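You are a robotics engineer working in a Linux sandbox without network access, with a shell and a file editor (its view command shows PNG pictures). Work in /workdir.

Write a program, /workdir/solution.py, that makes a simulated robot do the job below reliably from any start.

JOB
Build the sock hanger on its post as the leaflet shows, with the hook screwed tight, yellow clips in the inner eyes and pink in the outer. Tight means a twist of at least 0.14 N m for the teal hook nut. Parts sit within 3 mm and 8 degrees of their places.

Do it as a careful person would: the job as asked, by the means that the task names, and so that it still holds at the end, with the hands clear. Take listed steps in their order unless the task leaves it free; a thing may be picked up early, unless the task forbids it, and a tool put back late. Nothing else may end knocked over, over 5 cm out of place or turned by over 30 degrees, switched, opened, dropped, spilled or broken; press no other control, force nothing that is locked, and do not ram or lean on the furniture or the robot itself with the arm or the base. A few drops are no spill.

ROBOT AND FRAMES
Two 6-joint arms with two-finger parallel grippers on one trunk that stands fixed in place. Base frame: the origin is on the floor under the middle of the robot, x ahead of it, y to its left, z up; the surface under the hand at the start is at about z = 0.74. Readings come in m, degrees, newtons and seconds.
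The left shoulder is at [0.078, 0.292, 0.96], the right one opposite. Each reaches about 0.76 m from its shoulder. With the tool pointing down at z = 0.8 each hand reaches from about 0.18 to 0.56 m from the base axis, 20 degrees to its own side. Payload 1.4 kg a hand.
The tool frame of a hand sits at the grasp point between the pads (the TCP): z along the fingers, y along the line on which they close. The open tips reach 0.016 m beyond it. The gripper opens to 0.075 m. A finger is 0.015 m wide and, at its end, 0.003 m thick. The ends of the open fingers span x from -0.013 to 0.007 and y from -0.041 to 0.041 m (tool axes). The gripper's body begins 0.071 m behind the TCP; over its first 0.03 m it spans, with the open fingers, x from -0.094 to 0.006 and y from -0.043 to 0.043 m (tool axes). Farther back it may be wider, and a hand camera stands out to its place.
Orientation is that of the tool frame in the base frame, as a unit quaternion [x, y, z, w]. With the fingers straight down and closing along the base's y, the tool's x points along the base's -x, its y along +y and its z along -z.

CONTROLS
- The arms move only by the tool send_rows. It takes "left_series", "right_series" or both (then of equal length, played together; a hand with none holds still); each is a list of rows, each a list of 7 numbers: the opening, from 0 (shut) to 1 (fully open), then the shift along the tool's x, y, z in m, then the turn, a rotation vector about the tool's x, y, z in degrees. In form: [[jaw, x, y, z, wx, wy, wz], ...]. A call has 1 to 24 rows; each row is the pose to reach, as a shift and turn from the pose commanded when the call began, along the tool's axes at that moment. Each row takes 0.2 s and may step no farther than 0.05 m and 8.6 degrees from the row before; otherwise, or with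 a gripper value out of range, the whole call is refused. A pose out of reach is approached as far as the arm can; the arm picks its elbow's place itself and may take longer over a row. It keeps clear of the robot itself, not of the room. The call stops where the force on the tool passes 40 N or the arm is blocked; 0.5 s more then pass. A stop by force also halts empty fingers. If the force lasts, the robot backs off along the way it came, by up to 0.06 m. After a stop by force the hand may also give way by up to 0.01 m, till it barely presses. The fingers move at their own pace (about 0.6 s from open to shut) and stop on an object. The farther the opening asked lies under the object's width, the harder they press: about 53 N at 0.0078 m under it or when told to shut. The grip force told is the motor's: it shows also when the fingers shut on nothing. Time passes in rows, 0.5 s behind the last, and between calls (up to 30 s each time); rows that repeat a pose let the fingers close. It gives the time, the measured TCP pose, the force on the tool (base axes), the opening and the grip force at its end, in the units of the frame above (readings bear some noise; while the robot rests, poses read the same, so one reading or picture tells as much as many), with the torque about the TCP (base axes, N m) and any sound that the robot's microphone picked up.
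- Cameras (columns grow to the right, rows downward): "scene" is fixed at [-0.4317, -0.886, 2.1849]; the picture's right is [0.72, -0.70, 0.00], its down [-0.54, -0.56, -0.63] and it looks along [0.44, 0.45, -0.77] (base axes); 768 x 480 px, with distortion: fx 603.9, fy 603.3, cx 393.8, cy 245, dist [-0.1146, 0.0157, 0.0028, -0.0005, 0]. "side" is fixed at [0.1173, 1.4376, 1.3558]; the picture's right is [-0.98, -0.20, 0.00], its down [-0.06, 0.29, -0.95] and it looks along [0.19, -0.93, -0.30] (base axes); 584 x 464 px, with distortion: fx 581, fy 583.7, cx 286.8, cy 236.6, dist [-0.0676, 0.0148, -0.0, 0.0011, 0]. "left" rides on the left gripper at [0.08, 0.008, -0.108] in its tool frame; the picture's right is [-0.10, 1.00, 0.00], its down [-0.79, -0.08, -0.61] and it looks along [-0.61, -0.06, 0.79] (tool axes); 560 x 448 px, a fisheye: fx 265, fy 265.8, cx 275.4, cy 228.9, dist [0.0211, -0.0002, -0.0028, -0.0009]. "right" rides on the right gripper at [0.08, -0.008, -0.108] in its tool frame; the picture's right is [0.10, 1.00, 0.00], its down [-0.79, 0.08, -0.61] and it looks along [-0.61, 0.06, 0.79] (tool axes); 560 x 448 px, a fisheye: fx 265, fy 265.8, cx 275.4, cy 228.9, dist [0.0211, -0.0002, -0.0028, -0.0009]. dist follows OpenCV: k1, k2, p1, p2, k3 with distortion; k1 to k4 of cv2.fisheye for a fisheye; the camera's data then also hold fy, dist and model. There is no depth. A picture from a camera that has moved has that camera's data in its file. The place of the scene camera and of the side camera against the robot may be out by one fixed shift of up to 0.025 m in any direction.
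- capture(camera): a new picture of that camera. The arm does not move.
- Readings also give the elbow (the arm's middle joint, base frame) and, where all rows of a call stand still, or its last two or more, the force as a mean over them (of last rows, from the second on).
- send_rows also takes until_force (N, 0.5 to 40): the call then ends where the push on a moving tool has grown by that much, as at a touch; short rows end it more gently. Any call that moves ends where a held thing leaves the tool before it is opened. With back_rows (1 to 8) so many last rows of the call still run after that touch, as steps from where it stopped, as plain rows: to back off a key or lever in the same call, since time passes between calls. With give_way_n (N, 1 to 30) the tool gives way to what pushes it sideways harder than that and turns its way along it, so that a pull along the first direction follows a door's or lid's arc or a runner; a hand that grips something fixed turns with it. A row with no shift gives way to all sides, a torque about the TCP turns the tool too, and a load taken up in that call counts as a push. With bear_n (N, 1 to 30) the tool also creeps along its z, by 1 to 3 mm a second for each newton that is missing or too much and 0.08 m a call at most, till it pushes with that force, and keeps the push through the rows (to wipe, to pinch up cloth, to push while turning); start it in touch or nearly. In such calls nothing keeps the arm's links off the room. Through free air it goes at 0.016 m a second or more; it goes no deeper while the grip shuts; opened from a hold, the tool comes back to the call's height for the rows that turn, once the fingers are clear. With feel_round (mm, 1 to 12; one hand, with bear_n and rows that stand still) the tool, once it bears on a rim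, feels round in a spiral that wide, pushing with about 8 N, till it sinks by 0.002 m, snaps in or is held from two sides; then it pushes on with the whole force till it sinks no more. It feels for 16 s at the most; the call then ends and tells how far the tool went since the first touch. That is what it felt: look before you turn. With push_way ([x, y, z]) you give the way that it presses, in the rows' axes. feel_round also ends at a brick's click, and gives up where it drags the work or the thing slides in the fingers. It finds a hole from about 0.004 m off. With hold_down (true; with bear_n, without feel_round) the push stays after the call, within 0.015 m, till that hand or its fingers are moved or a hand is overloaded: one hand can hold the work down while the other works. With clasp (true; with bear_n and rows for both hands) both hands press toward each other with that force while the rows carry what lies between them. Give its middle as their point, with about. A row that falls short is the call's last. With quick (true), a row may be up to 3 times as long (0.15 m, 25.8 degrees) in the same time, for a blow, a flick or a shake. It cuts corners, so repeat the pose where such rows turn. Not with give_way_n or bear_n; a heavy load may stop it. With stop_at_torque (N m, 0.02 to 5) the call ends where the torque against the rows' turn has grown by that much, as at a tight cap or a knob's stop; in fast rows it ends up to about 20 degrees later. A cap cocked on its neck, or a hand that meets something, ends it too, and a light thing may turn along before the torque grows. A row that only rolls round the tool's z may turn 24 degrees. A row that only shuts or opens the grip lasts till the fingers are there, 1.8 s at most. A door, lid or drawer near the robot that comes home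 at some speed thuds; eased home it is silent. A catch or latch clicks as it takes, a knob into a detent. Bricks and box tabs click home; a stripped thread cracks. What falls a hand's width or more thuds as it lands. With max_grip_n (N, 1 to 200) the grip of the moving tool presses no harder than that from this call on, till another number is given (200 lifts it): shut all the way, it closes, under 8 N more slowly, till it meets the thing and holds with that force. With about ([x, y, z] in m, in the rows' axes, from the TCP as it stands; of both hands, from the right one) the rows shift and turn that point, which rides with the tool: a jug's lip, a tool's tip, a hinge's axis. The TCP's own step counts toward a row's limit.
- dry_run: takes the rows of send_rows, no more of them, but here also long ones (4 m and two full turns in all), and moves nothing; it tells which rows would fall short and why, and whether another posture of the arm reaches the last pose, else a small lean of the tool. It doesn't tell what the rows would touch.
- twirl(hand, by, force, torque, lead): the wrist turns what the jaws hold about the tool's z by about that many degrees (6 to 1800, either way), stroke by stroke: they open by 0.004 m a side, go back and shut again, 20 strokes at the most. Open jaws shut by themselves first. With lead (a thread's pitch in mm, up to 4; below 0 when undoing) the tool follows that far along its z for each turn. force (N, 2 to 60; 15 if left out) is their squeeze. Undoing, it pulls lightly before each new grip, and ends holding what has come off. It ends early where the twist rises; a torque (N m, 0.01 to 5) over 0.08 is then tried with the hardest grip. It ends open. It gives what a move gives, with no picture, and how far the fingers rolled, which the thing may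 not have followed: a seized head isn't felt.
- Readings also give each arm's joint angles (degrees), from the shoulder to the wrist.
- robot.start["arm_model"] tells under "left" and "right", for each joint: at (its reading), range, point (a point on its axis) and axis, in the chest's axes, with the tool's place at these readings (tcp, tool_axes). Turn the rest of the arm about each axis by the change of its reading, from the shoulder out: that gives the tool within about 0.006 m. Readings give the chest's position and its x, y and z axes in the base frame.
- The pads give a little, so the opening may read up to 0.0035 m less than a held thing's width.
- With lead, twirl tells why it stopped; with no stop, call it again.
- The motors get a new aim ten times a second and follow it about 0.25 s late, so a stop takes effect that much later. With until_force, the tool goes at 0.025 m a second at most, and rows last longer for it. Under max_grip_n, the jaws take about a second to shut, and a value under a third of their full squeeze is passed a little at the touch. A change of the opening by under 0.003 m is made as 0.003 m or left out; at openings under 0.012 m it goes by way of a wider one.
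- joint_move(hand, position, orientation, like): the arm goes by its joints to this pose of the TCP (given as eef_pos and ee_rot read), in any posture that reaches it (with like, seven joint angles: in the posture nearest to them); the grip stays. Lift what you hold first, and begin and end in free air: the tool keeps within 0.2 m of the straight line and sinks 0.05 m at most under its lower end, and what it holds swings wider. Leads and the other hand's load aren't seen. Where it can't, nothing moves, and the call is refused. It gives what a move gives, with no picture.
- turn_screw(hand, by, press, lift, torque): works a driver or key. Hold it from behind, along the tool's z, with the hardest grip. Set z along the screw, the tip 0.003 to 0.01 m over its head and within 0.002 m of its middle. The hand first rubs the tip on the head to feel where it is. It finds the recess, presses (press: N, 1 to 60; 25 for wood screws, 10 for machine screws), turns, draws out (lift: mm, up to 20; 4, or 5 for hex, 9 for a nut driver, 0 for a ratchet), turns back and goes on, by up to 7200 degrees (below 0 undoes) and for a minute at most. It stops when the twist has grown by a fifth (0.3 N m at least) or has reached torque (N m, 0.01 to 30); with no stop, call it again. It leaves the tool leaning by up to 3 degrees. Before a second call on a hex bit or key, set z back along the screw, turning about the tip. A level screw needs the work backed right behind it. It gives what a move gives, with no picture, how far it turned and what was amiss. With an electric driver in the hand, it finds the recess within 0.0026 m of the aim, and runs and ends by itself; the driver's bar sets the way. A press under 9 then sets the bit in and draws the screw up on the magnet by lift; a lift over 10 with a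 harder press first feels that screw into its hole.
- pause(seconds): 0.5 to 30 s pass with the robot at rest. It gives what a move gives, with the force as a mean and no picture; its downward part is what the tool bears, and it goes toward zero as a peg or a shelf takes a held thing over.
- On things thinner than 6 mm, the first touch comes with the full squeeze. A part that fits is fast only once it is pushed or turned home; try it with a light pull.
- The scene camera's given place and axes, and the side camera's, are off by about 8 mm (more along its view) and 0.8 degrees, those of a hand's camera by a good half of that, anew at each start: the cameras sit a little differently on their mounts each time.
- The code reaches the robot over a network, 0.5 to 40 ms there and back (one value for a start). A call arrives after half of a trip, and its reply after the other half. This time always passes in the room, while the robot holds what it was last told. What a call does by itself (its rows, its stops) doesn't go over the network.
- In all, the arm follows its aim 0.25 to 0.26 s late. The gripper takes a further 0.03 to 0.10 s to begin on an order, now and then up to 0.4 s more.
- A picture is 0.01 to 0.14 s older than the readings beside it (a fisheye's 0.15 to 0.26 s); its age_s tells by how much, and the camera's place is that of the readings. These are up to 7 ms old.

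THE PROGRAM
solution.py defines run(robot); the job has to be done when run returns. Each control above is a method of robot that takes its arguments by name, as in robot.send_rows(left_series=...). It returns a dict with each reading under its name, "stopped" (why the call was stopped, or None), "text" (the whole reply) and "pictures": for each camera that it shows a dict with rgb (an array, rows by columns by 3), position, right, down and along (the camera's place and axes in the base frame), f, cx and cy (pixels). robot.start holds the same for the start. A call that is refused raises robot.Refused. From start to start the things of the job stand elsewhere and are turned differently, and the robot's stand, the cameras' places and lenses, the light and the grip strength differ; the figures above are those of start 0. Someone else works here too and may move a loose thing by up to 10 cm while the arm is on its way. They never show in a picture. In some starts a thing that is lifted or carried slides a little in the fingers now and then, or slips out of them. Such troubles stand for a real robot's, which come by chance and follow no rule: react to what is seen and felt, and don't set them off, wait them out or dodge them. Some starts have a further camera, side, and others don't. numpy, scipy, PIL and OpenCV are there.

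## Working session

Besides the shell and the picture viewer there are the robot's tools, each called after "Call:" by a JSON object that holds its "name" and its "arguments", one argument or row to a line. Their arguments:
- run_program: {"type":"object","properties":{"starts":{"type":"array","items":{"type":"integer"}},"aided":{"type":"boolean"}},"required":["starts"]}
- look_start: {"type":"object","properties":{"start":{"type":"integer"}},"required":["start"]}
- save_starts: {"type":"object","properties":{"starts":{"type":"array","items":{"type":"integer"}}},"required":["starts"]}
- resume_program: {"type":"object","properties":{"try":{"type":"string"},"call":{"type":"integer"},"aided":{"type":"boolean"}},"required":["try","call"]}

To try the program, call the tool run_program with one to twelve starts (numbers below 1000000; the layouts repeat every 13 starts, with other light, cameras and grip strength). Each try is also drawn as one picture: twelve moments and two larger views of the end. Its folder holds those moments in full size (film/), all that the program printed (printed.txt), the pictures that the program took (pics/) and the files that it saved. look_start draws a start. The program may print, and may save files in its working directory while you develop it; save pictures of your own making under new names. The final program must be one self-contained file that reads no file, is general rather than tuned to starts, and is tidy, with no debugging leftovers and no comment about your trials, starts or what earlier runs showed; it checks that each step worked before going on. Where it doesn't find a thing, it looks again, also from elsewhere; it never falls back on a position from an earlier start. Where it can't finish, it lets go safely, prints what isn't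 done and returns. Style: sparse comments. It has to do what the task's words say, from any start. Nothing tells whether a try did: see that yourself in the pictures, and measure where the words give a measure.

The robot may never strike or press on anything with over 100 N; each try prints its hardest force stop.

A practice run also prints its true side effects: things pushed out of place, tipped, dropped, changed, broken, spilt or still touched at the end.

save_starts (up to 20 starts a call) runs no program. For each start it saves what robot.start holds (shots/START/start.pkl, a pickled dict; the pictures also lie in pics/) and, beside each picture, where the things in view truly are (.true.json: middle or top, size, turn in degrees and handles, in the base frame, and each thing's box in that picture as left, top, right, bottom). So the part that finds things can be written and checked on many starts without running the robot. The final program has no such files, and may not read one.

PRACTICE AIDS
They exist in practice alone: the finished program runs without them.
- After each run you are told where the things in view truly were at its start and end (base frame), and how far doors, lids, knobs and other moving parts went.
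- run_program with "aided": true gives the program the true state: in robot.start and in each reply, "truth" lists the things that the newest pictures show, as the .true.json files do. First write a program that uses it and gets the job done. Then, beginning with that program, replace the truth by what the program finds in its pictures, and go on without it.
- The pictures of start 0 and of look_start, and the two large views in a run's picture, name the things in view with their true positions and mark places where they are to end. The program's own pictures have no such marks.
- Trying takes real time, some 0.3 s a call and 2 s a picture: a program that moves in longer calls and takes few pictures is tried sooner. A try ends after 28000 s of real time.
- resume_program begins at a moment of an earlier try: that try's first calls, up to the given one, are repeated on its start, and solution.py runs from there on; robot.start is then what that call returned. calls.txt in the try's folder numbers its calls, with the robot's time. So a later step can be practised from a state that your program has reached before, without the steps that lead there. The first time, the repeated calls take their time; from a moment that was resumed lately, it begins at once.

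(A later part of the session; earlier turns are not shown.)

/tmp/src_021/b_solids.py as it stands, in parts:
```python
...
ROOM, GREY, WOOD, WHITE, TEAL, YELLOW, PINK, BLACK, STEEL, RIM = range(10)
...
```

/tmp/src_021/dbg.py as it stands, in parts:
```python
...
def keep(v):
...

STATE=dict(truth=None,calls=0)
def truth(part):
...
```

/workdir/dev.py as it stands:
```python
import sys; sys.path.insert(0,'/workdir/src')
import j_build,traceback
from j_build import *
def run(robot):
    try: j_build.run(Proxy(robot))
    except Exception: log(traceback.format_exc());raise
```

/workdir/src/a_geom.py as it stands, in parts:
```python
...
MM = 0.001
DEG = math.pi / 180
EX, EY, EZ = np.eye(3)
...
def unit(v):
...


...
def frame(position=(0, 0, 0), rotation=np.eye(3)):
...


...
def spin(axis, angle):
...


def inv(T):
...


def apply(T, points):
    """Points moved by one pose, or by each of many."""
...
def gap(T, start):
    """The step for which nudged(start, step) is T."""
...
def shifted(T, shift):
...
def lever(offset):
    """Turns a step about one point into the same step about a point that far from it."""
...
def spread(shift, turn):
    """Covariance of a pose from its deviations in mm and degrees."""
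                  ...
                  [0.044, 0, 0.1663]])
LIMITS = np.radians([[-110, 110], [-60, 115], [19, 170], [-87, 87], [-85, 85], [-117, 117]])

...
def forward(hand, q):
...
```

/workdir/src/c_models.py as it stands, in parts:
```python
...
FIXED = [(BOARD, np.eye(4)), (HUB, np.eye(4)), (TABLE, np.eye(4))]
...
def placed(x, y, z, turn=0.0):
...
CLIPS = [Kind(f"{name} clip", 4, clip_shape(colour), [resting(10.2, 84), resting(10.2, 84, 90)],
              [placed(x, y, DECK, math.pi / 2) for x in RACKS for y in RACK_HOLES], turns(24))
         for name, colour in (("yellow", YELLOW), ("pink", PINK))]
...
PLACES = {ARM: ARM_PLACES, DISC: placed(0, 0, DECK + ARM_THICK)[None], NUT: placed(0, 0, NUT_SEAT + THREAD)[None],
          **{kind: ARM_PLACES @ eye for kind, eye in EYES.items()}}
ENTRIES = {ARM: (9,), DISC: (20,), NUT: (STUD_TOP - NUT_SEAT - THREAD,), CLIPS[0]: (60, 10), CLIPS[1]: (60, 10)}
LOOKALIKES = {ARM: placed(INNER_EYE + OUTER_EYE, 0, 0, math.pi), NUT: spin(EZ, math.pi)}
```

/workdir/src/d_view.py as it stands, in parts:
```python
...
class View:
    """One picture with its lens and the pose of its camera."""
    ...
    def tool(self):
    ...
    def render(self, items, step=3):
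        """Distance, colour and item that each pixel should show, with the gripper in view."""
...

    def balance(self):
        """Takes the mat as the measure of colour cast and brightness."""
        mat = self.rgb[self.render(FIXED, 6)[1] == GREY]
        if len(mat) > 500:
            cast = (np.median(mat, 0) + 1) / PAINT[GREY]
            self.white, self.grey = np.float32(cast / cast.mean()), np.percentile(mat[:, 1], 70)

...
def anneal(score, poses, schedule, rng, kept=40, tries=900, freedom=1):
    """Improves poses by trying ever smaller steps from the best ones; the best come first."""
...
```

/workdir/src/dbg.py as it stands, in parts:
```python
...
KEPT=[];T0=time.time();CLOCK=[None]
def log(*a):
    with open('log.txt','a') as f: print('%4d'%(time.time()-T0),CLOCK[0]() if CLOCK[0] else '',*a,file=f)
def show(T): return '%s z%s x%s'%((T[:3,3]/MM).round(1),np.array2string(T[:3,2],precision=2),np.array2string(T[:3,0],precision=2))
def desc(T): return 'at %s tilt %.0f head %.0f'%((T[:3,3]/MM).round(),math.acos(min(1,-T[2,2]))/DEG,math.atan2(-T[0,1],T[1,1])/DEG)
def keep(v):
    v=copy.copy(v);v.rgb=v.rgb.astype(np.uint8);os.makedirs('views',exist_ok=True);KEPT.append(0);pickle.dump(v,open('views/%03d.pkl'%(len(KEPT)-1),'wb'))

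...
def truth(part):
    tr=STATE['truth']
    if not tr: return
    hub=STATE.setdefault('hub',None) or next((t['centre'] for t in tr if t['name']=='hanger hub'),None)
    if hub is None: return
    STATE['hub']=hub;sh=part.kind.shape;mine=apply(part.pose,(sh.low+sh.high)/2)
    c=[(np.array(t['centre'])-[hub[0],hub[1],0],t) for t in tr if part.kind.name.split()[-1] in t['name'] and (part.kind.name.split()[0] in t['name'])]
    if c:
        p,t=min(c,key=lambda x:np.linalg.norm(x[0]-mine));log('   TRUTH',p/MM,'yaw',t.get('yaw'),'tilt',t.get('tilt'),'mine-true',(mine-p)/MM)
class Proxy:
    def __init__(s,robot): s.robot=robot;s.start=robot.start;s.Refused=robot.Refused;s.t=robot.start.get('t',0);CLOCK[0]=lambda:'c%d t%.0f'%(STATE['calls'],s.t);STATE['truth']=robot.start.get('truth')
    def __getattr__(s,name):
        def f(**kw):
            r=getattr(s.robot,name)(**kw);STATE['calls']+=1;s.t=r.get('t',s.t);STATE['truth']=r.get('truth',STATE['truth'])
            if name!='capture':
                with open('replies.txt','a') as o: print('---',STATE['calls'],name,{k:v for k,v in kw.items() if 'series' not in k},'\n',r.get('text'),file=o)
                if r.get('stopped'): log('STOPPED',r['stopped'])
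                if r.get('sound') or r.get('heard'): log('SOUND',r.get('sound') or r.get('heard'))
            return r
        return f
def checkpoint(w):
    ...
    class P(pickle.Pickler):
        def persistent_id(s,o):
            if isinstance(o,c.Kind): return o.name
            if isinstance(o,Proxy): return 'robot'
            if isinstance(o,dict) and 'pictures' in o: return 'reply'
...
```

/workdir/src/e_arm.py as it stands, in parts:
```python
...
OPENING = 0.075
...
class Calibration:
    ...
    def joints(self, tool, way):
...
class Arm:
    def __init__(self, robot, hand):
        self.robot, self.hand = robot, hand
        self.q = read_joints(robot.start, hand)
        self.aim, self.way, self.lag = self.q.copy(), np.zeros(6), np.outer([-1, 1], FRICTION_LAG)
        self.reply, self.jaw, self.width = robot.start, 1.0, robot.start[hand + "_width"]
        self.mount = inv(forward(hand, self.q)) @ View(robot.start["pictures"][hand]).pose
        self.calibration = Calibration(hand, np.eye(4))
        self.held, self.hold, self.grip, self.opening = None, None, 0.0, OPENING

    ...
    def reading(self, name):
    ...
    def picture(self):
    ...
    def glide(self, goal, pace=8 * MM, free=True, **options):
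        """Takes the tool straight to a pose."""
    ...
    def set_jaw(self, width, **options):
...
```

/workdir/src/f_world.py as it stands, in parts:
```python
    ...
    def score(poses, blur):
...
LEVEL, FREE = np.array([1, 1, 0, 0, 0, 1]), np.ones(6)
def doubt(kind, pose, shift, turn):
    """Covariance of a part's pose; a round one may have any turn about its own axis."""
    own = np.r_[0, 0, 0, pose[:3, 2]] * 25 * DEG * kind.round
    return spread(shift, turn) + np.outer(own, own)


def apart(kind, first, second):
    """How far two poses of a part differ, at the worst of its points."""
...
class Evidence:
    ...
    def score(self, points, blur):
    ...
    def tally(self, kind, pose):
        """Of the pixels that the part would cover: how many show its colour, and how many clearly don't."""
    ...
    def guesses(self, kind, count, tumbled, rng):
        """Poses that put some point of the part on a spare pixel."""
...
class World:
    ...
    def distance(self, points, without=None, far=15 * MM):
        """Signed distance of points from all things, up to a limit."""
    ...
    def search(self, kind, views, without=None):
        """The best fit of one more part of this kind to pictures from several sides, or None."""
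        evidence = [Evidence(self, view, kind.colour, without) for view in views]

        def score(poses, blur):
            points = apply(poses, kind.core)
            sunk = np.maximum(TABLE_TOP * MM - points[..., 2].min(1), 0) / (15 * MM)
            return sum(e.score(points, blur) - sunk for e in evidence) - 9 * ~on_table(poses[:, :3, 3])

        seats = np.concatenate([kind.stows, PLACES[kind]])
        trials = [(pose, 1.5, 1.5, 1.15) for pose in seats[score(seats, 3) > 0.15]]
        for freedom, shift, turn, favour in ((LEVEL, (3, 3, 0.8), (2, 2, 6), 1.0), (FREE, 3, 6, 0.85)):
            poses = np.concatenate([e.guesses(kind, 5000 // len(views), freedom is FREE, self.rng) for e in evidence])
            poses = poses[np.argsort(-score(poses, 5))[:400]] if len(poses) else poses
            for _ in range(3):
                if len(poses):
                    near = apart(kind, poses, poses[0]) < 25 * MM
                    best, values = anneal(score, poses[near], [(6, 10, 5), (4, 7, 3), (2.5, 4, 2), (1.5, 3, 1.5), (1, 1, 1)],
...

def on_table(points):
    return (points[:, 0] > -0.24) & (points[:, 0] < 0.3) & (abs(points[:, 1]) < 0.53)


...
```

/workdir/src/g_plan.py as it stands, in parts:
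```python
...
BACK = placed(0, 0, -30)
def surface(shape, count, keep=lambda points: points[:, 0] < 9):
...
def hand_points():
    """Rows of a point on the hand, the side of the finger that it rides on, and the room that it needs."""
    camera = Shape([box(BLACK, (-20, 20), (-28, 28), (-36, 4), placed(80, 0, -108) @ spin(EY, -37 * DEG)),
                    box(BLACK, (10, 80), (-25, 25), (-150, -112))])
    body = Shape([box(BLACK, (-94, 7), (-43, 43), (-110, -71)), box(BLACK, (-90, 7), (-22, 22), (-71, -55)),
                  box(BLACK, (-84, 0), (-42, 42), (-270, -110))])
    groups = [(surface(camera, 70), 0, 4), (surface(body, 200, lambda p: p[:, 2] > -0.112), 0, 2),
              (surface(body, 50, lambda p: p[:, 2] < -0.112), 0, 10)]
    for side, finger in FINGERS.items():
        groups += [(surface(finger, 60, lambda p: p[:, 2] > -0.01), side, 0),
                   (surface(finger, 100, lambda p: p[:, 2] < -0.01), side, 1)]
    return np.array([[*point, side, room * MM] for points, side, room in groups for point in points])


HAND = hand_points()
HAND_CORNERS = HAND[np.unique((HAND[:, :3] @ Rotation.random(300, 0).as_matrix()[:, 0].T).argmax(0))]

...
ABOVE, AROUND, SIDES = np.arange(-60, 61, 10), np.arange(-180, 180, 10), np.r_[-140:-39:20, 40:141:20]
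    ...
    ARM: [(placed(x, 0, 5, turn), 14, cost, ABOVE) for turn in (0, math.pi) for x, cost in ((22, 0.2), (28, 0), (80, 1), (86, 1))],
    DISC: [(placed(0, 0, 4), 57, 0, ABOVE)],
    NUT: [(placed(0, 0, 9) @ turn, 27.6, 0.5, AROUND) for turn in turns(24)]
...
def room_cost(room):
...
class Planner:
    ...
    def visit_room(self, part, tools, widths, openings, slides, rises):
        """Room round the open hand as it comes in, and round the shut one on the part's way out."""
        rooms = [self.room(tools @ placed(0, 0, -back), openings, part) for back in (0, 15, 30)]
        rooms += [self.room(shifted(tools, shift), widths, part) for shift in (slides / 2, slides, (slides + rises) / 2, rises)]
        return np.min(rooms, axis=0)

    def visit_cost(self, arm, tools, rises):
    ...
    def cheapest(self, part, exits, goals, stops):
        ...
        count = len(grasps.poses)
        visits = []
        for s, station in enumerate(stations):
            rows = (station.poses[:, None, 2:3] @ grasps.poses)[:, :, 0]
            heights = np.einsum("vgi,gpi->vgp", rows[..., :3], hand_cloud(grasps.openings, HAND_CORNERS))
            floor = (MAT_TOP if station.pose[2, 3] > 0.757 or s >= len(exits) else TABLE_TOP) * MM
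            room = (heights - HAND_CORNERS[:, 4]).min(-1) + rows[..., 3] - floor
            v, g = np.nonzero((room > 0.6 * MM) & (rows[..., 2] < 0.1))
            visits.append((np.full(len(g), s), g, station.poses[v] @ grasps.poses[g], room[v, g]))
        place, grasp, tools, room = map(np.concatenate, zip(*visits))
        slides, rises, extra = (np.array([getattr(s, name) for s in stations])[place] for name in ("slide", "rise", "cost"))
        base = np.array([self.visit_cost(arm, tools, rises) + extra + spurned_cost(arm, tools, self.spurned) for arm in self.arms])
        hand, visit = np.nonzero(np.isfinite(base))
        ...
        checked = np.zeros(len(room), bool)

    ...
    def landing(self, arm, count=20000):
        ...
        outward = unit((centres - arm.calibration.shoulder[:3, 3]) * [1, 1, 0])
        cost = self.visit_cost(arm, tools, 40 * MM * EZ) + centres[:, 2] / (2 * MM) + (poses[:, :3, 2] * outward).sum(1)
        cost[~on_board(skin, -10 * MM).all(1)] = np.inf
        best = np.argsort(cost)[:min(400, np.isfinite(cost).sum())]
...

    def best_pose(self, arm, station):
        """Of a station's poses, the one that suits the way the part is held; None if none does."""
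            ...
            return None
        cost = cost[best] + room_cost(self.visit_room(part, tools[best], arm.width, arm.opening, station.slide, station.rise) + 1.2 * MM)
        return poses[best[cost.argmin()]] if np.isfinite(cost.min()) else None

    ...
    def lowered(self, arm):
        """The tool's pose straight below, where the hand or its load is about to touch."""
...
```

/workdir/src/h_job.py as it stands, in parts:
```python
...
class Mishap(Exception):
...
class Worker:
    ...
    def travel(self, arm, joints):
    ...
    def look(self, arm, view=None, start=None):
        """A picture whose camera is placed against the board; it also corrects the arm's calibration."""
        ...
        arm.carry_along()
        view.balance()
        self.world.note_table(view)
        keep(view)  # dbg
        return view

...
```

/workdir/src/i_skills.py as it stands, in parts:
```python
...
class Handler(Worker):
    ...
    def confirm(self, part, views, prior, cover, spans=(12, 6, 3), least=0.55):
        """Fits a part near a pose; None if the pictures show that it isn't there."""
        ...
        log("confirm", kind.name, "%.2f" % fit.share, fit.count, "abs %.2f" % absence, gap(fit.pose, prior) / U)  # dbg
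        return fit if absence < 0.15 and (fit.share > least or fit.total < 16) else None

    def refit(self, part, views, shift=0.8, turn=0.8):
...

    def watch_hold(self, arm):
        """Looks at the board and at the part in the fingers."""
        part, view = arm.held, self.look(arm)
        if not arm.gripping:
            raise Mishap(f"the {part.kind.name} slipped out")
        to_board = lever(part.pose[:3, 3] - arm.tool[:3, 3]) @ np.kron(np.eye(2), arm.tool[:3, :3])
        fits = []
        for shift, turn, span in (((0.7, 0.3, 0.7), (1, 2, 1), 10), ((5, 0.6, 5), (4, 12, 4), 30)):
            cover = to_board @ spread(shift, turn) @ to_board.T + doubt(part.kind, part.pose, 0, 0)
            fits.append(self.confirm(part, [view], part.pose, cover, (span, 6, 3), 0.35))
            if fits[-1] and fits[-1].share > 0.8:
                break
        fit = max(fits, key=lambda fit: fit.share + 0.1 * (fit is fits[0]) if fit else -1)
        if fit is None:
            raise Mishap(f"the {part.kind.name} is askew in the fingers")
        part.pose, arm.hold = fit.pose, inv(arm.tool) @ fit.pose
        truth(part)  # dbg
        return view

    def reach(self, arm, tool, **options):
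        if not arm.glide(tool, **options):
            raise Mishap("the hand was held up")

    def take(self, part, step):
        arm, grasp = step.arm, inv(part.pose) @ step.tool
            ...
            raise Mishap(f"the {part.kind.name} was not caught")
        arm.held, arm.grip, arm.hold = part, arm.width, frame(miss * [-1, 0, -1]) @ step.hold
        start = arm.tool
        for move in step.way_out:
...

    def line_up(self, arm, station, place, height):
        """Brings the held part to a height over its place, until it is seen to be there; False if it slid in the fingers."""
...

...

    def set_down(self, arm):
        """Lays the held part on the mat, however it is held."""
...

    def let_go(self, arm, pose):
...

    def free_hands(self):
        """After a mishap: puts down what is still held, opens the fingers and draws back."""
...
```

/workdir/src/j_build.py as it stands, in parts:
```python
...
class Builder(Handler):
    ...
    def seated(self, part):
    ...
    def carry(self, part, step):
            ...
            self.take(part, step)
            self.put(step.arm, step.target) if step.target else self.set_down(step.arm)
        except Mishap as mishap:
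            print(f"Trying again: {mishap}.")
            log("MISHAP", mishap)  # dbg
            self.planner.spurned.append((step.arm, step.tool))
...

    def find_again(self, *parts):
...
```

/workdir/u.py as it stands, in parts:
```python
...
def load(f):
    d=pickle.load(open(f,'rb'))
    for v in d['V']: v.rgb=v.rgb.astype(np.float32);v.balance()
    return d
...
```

```bash
cd /workdir && cp -r src /tmp/src_022 && python3 - <<'E'
def edit(p,*pairs):
    s=open('src/'+p).read()
    for a,b in pairs:
        assert s.count(a)==1,(p,a,s.count(a));s=s.replace(a,b)
    open('src/'+p,'w').write(s)
def between(p,a,b,new):
    s=open('src/'+p).read();i=s.index(a);j=s.index(b,i) if b else len(s);open('src/'+p,'w').write(s[:i]+new+s[j:])
edit('a_geom.py',("[19, 170]","[30, 170]"))
edit('c_models.py',("CLIPS[0]: (60, 10), CLIPS[1]: (60, 10)","CLIPS[0]: (60, 46, 10), CLIPS[1]: (60, 46, 10)"))
edit('d_view.py',('''    def balance(self):
        """Takes the mat as the measure of colour cast and brightness."""
        mat = self.rgb[self.render(FIXED, 6)[1] == GREY]
''','''    def balance(self, before):
        """Takes the mat as the measure of colour cast and brightness; where it hardly shows, an earlier picture."""
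        mat = self.rgb[self.render(FIXED, 6)[1] == GREY]
        self.white, self.grey = before.white, before.grey
'''),("if len(mat) > 500:","if len(mat) > 12000:"))
edit('e_arm.py',('''        self.mount = inv(forward(hand, self.q)) @ View(robot.start["pictures"][hand]).pose
''','''        self.view = View(robot.start["pictures"][hand])
        self.mount = inv(forward(hand, self.q)) @ self.view.pose
'''),("self.held, self.hold, self.grip, self.opening = None, None, 0.0, OPENING","self.held, self.hold, self.first_hold, self.grip, self.opening = None, None, None, 0.0, OPENING"))
edit('h_job.py',("        view.balance()\n","        view.balance(arm.view)\n        arm.view = view\n"),("keep(view)","keep(view, self.world)"))
edit('f_world.py',("* 25 * DEG * kind.round","* 35 * DEG * kind.round"))
between('f_world.py','        seats = np.concatenate([kind.stows','def on_table','''        def trials():
            seats = np.concatenate([kind.stows, PLACES[kind]])
            yield from ((pose, 1.5, 1.5, 1.15) for pose in seats[score(seats, 3) > 0.15])
            for freedom, shift, turn, favour in ((LEVEL, (3, 3, 0.8), (2, 2, 6), 1.0), (FREE, 3, 6, 0.85)):
                poses = np.concatenate([e.guesses(kind, 5000 // len(views), freedom is FREE, self.rng) for e in evidence])
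                poses = poses[np.argsort(-score(poses, 5))[:400]] if len(poses) else poses
                for _ in range(3):
                    if len(poses):
                        near = apart(kind, poses, poses[0]) < 25 * MM
                        found, values = anneal(score, poses[near], [(6, 10, 5), (4, 7, 3), (2.5, 4, 2), (1.5, 3, 1.5), (1, 1, 1)],
                                               self.rng, 20, 300, freedom)
                        poses = poses[~near]
                        twins = [found[0]] + ([found[0] @ LOOKALIKES[kind]] if kind in LOOKALIKES else [])
                        yield from ((pose, shift, turn, favour) for pose in twins if values[0] > 0.2)

        best, most = None, 0
        for pose, shift, turn, favour in trials():
            fit = self.fit(kind, views, pose, doubt(kind, pose, shift, turn), without, spans=(9, 6, 3))
            shown, missing = sum(e.tally(kind, fit.pose) for e in evidence)
            if favour > 1 and fit.share > 0.75 and fit.count > 50 and shown > 100 + 20 * missing and apart(kind, pose, fit.pose) < 3 * MM:
                return fit
            room = self.distance(apply(fit.pose, kind.skin), without).min()
            value = (shown - 2 * missing) * favour * math.sqrt(fit.share) * (1 if favour > 1 or abs(room) < 3 * MM else 0.7)
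            if value > most and shown > 100 and fit.share > 0.5 and fit.count > 25:
                best, most = fit, value
        return best


''')
edit('g_plan.py',("(surface(camera, 70), 0, 4)","(surface(camera, 70), 0, 7)"),
("HAND_CORNERS = HAND[","TIPS = HAND[HAND[:, 2] > 11 * MM]\nHAND_CORNERS = HAND["),
("DISC: [(placed(0, 0, 4), 57, 0, ABOVE)],","DISC: [(placed(0, 0, z), 57, cost, ABOVE) for z, cost in ((4, 0), (6, 1))],"),
('''        rooms = [self.room(tools @ placed(0, 0, -back), openings, part) for back in (0, 15, 30)]
        rooms += [self.room(shifted(tools, shift), widths, part) for shift in (slides / 2, slides, (slides + rises) / 2, rises)]
        return np.min(rooms, axis=0)
''','''        stages = [(tools @ placed(0, 0, -back), openings) for back in (0, 15, 30)]
        stages += [(shifted(tools, slides + (rises - slides) * share), widths) for share in np.arange(7) / 6]
        stages += [(shifted(tools, slides * share), widths) for share in np.arange(5) / 5 if np.any(slides)]
        room = np.full(len(tools), np.inf)
        for poses, width in stages:
            left = room > -2 * MM
            room[left] = np.minimum(room[left], self.room(poses[left], (width + 0 * left)[left], part))
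        return room
'''),
('''            visits.append((np.full(len(g), s), g, station.poses[v] @ grasps.poses[g], room[v, g]))
''','''            tools, room = station.poses[v] @ grasps.poses[g], room[v, g]
            if station.pose[2, 2] > 0.6:
                room[tools[:, 2, 3] < station.pose[2, 3]] = 0
            if station.entries or s < len(exits):
                for width in (grasps.widths[g], grasps.openings[g]):
                    left = room > 0.6 * MM
                    room[left] = np.minimum(room[left], self.room(tools[left], width[left], part, 6 * MM, TIPS))
            visits.append([column[room > 0.6 * MM] for column in (np.full(len(g), s), g, tools, room)])
'''),
("cost = self.visit_cost(arm, tools, 40 * MM * EZ) + centres[:, 2] / (2 * MM) + (poses[:, :3, 2] * outward).sum(1)",
 "cost = self.visit_cost(arm, tools, 40 * MM * EZ) + centres[:, 2] / (2 * MM) + (poses[:, :3, 2] * outward).sum(1)\n        cost += np.linalg.norm(centres - part.centre, axis=1) / 0.15"),
("cost = cost[best] + room_cost(self.visit_room(part, tools[best], arm.width, arm.opening, station.slide, station.rise) + 1.2 * MM)",
 "tools = shifted(tools[best], 2 * MM * EZ)\n        cost = cost[best] + room_cost(self.visit_room(part, tools, arm.width, arm.opening, station.slide, station.rise) + MM)"))
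edit('i_skills.py',("return fit if absence < 0.15 and (fit.share > least or fit.total < 16) else None",
 "plain = fit.share > 0.75 and fit.count > 30\n        return fit if absence < (0.4 if plain else 0.15) and (fit.share > least or fit.total < 16) else None"),
("        arm.held, arm.grip, arm.hold = part, arm.width, frame(miss * [-1, 0, -1]) @ step.hold\n",
 "        arm.held, arm.grip = part, arm.width\n        arm.hold = arm.first_hold = frame(miss * [-1, 0, -1]) @ step.hold\n"))
between('i_skills.py','    def watch_hold','    def reach','''    def watch_hold(self, arm):
        """Looks at the board and at the part in the fingers, which may have slid since it was gripped."""
        part, view = arm.held, self.look(arm)
        if not arm.gripping:
            raise Mishap(f"the {part.kind.name} slipped out")
        pose = arm.tool @ arm.first_hold
        to_board = lever(pose[:3, 3] - arm.tool[:3, 3]) @ np.kron(np.eye(2), arm.tool[:3, :3])
        fits = []
        for shift, turn, span in (((1.2, 0.4, 1.2), (1.2, 2.2, 1.2), 10), ((5, 0.6, 5), (4, 12, 4), 30)):
            cover = to_board @ spread(shift, turn) @ to_board.T + doubt(part.kind, pose, 0, 0)
            fits.append(self.confirm(part, [view], pose, cover, (span, 6, 3), 0.35))
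            if fits[-1] and fits[-1].share > 0.78:
                break
        fit = max(fits, key=lambda fit: fit.share + 0.13 * (fit is fits[0]) if fit else -1)
        if fit is None:
            raise Mishap(f"the {part.kind.name} is askew in the fingers")
        part.pose, arm.hold = fit.pose, inv(arm.tool) @ fit.pose
        if fit is not fits[0]:
            log("SLID", gap(arm.hold, arm.first_hold) / U)  # dbg
            arm.first_hold = arm.hold
        truth(part)  # dbg
        return view

''')
between('i_skills.py','    def line_up','    def set_down','''    def line_up(self, arm, station, place, height, aside):
        """Brings the held part to a height over its place, until it is seen to be there; False if it slid or met the rim."""
        part, hold = arm.held, arm.hold
        tip = -height * MM * EZ * (part.kind in CLIPS)
        offset = (height + 2.5) * MM * EZ + aside * (height > 30)
        for tries in (2, 1, 0):
            arrived = arm.glide(shifted(station.pose @ place, offset) @ inv(arm.hold))
            view = self.watch_hold(arm)
            if station.host:
                self.refit(station.host, [view], 0.3, 0.2)
            miss = apply(part.pose - station.pose @ place, tip) - offset
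            log("line", height, miss / MM, gap(part.pose, station.pose @ place)[3:5] / DEG)  # dbg
            if not arrived or miss[2] > 6 * MM or apart(part.kind, hold, arm.hold) > 6 * MM:
                return False
            if np.linalg.norm(miss[:2]) < {60: 2, 46: 6}.get(height, 0.9) * MM or not tries:
                return True
            self.reach(arm, shifted(station.pose @ place, offset + 9.5 * MM * EZ) @ inv(arm.hold))

    def put(self, arm, station):
        """Lowers the held part into a station; a clip that meets the rim is tried a little nearer and farther."""
        part = arm.held
        play = (2.5 if station.entries and part.kind not in CLIPS else 7) * MM
        for aside in np.array([0, 0, 4, -4, 0]) * MM:
            pose, hold = self.planner.best_pose(arm, station), arm.hold
            if pose is None:
                break
            place = inv(station.pose) @ pose
            self.travel(arm, arm.calibration.joints(shifted(pose, station.rise) @ inv(hold), arm.way))
            view = self.watch_hold(arm)
            if apart(part.kind, hold, arm.hold) > 6 * MM:
                continue
            sight = unit((pose - view.pose)[:3, 3] * [1, 1, 0])
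            if all(self.line_up(arm, station, place, height, aside * sight) for height in station.entries):
                pose = station.pose @ place
                if not station.entries:
                    self.reach(arm, shifted(pose, 9 * MM * EZ) @ inv(arm.hold))
                arm.glide(shifted(pose, -1.5 * MM * EZ) @ inv(arm.hold), pace=5 * MM, free=False)
                self.watch_hold(arm)
                log("seat", gap(part.pose, pose) / U, arm.reading("contact_force"))  # dbg
                if part.pose[2, 3] - pose[2, 3] < play:
                    return self.let_go(arm, pose)
            self.reach(arm, shifted(arm.tool, (pose[2, 3] + station.rise[2] - part.pose[2, 3]) * EZ))
        raise Mishap(f"the {part.kind.name} did not go in")

''')
between('i_skills.py','    def free_hands',None,'''    def put_away(self, arm):
        """Hangs a held clip in a rack if the hold allows it; otherwise lays the part on the mat."""
        part = arm.held
        stows = sorted(self.planner.stows(part), key=lambda stow: stow.cost) if part.kind in CLIPS else []
        stow = next((stow for stow in stows if self.planner.best_pose(arm, stow) is not None), None)
        if stow:
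            with contextlib.suppress(Mishap):
                self.put(arm, stow)
        if arm.held and arm.gripping:
            self.set_down(arm)

    def free_hands(self):
        """After a mishap: puts down what is still held, opens the fingers and draws back."""
        for arm in self.arms:
            if arm.held and arm.gripping:
                with contextlib.suppress(Mishap):
                    self.put_away(arm)
            if arm.held and arm.gripping:
                arm.glide(self.planner.lowered(arm), pace=5 * MM, free=False)
            arm.held = None
            if arm.jaw == 0:
                arm.set_jaw(arm.opening)
            if self.planner.room(arm.tool, arm.width, far=20 * MM) < 15 * MM:
                arm.glide(arm.tool @ BACK)
''')
edit('j_build.py',('''            self.put(step.arm, step.target) if step.target else self.set_down(step.arm)
''','''            self.put(step.arm, step.target) if step.target else self.set_down(step.arm)
            if step.target and step.target.host and not self.seated(part):
                self.find_again(part)
'''))
edit('dbg.py',("def keep(v):\n    v=copy.copy(v);","def keep(v,W):\n    v=copy.copy(v);v.parts=[(p.kind.name,p.pose) for p in W.parts];"),
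("            if isinstance(o,Proxy): return 'robot'","            if isinstance(o,Proxy): return 'robot'"),
("    hub=STATE.setdefault('hub',None) or next((t['centre'] for t in tr if t['name']=='hanger hub'),None)\n","    hub=STATE.get('hub')\n"),
("STATE['hub']=hub;sh=","sh="),
("c=[(np.array(t['centre'])-[hub[0],hub[1],0],t)","c=[(apply(spin(EZ,-STATE.get('yaw',0)*DEG),np.array(t['centre'])-[hub[0],hub[1],0]),t)"),
("            if name!='capture':\n","""            for t in STATE['truth'] or ():
                if t['name']=='brown work board': STATE['yaw']=t['yaw']+90
                if t['name']=='hanger hub':
                    was=STATE.setdefault('hub0',t['centre']);STATE['hub']=t['centre']
                    if math.dist(was,t['centre'])>.0015: log('BOARD MOVED',(np.array(t['centre'])-was)/MM,STATE.get('yaw'));STATE['hub0']=t['centre']
            if s.t>STATE.get('limit',1e9) or STATE.get('mishaps',0)>STATE.get('most',99): raise Enough()
            if name!='capture':
"""),
("class Proxy:","class Enough(Exception): pass\nclass Proxy:"),
("def log(*a):\n","def log(*a):\n    if a[0]=='MISHAP': STATE['mishaps']=STATE.get('mishaps',0)+1\n"))
open('dev.py','w').write('''import sys; sys.path.insert(0,'/workdir/src')
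import j_build,traceback
from j_build import *
j_build.print=lambda *a: log('PRINT',*a) if not a[0].startswith('Trying') else None
STATE.update(limit=1700,most=5)
def run(robot):
    try: j_build.run(Proxy(robot))
    except Enough: log('ENOUGH')
    except Exception: log(traceback.format_exc());raise
''')
E
sed -i 's/v.balance()//; s/v.rgb=v.rgb.astype(np.float32);$/v.rgb=v.rgb.astype(np.float32)/' u.py; cat t20.py | head -30; python3 -c "
import sys;sys.path.insert(0,'src');from g_plan import *;print(len(TIPS),len(HAND))"
```

```text
from t17 import *
def real(n):
    W,P=setup(n,pickle.load(open(f'layouts/{n}.pkl','rb')));bare,cal=pickle.load(open(f'layouts/state{n}.pkl','rb'))
    W.bare=bare;W.foot=W.BACK[0,0,0]+5*MM*minimum_filter1d(np.cumprod(bare,axis=1).sum(1),5)
    for a,c in zip(P.arms,cal): a.calibration=c
    return W,P
if __name__=='__main__':
  for n in map(int,sys.argv[2:]):
    W,P=real(n);print('layout',n)
    if 'c' in sys.argv[1]:
      for p in W.parts:
        if p.kind in CLIPS and apart(p.kind,p.kind.stows,p.pose).min()>.008: solve(W,P,p,P.stows(p))
    if 'n' in sys.argv[1]:
      for k in KINDS[:2]:
        for p,T in zip([p for p in W.parts if p.kind is k],PLACES[k]): p.pose=T
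      p=[p for p in W.parts if p.kind is NUT][0];solve(W,P,p,[Station(NUT,shifted(PLACES[NUT][0],.009*EZ),any_turn=True)])
15 640
```

```bash
cd /workdir; ls; wc -l src/*.py; cat dev.py; cat build.py; ps aux | grep -c python
```

```text
ba.py
build.py
cal.pkl
dev.py
dims.json
dims.py
final.py
finger.json
finger2.json
layouts
lg.sh
ml.sh
mock.py
mont.py
mounts.pkl
mv.py
pics
poses4.pkl
rl.sh
runs
shots
solution.py
src
start0
t1.py
t10.py
t11.py
t12.py
t13.py
t14.py
t15.py
t16.py
t17.py
t18.py
t19.py
t2.py
t20.py
t21.py
t22.py
t23.py
t24.py
t25.py
t26.py
t27.py
t28.py
t29.py
t3.py
t30.py
t31.py
t32.py
t33.py
t34.py
t35.py
t36.py
t37.py
t38.py
t39.py
t4.py
t40.py
t5.py
t5h.py
t6.py
t7.py
t8.py
t9.py
u.py
v
vc.py
vw.py
   169 src/a_geom.py
   162 src/b_solids.py
   133 src/c_models.py
   262 src/d_view.py
    58 src/dbg.py
   181 src/e_arm.py
   244 src/f_world.py
   448 src/g_plan.py
   146 src/h_job.py
   163 src/i_skills.py
   235 src/j_build.py
  2201 total
import sys; sys.path.insert(0,'/workdir/src')
import j_build,traceback
from j_build import *
j_build.print=lambda *a: log('PRINT',*a) if not a[0].startswith('Trying') else None
STATE.update(limit=1700,most=5)
def run(robot):
    try: j_build.run(Proxy(robot))
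    except Enough: log('ENOUGH')
    except Exception: log(traceback.format_exc());raise
import glob,re
out=[]
for f in sorted(glob.glob('/workdir/src/[a-z]_*.py')):
    t=''.join(l for l in open(f) if not re.match(r'from \w+ import \*',l) and not l.rstrip().endswith('# dbg'))
    out.append(t.strip('\n'))
head='"""Builds the sock hanger: arms, disc and hook nut on the hub, then the clips in the eyes."""\n\n'
open('/workdir/final.py','w').write(head+'\n\n\n'.join(out)+'\n')
2
```

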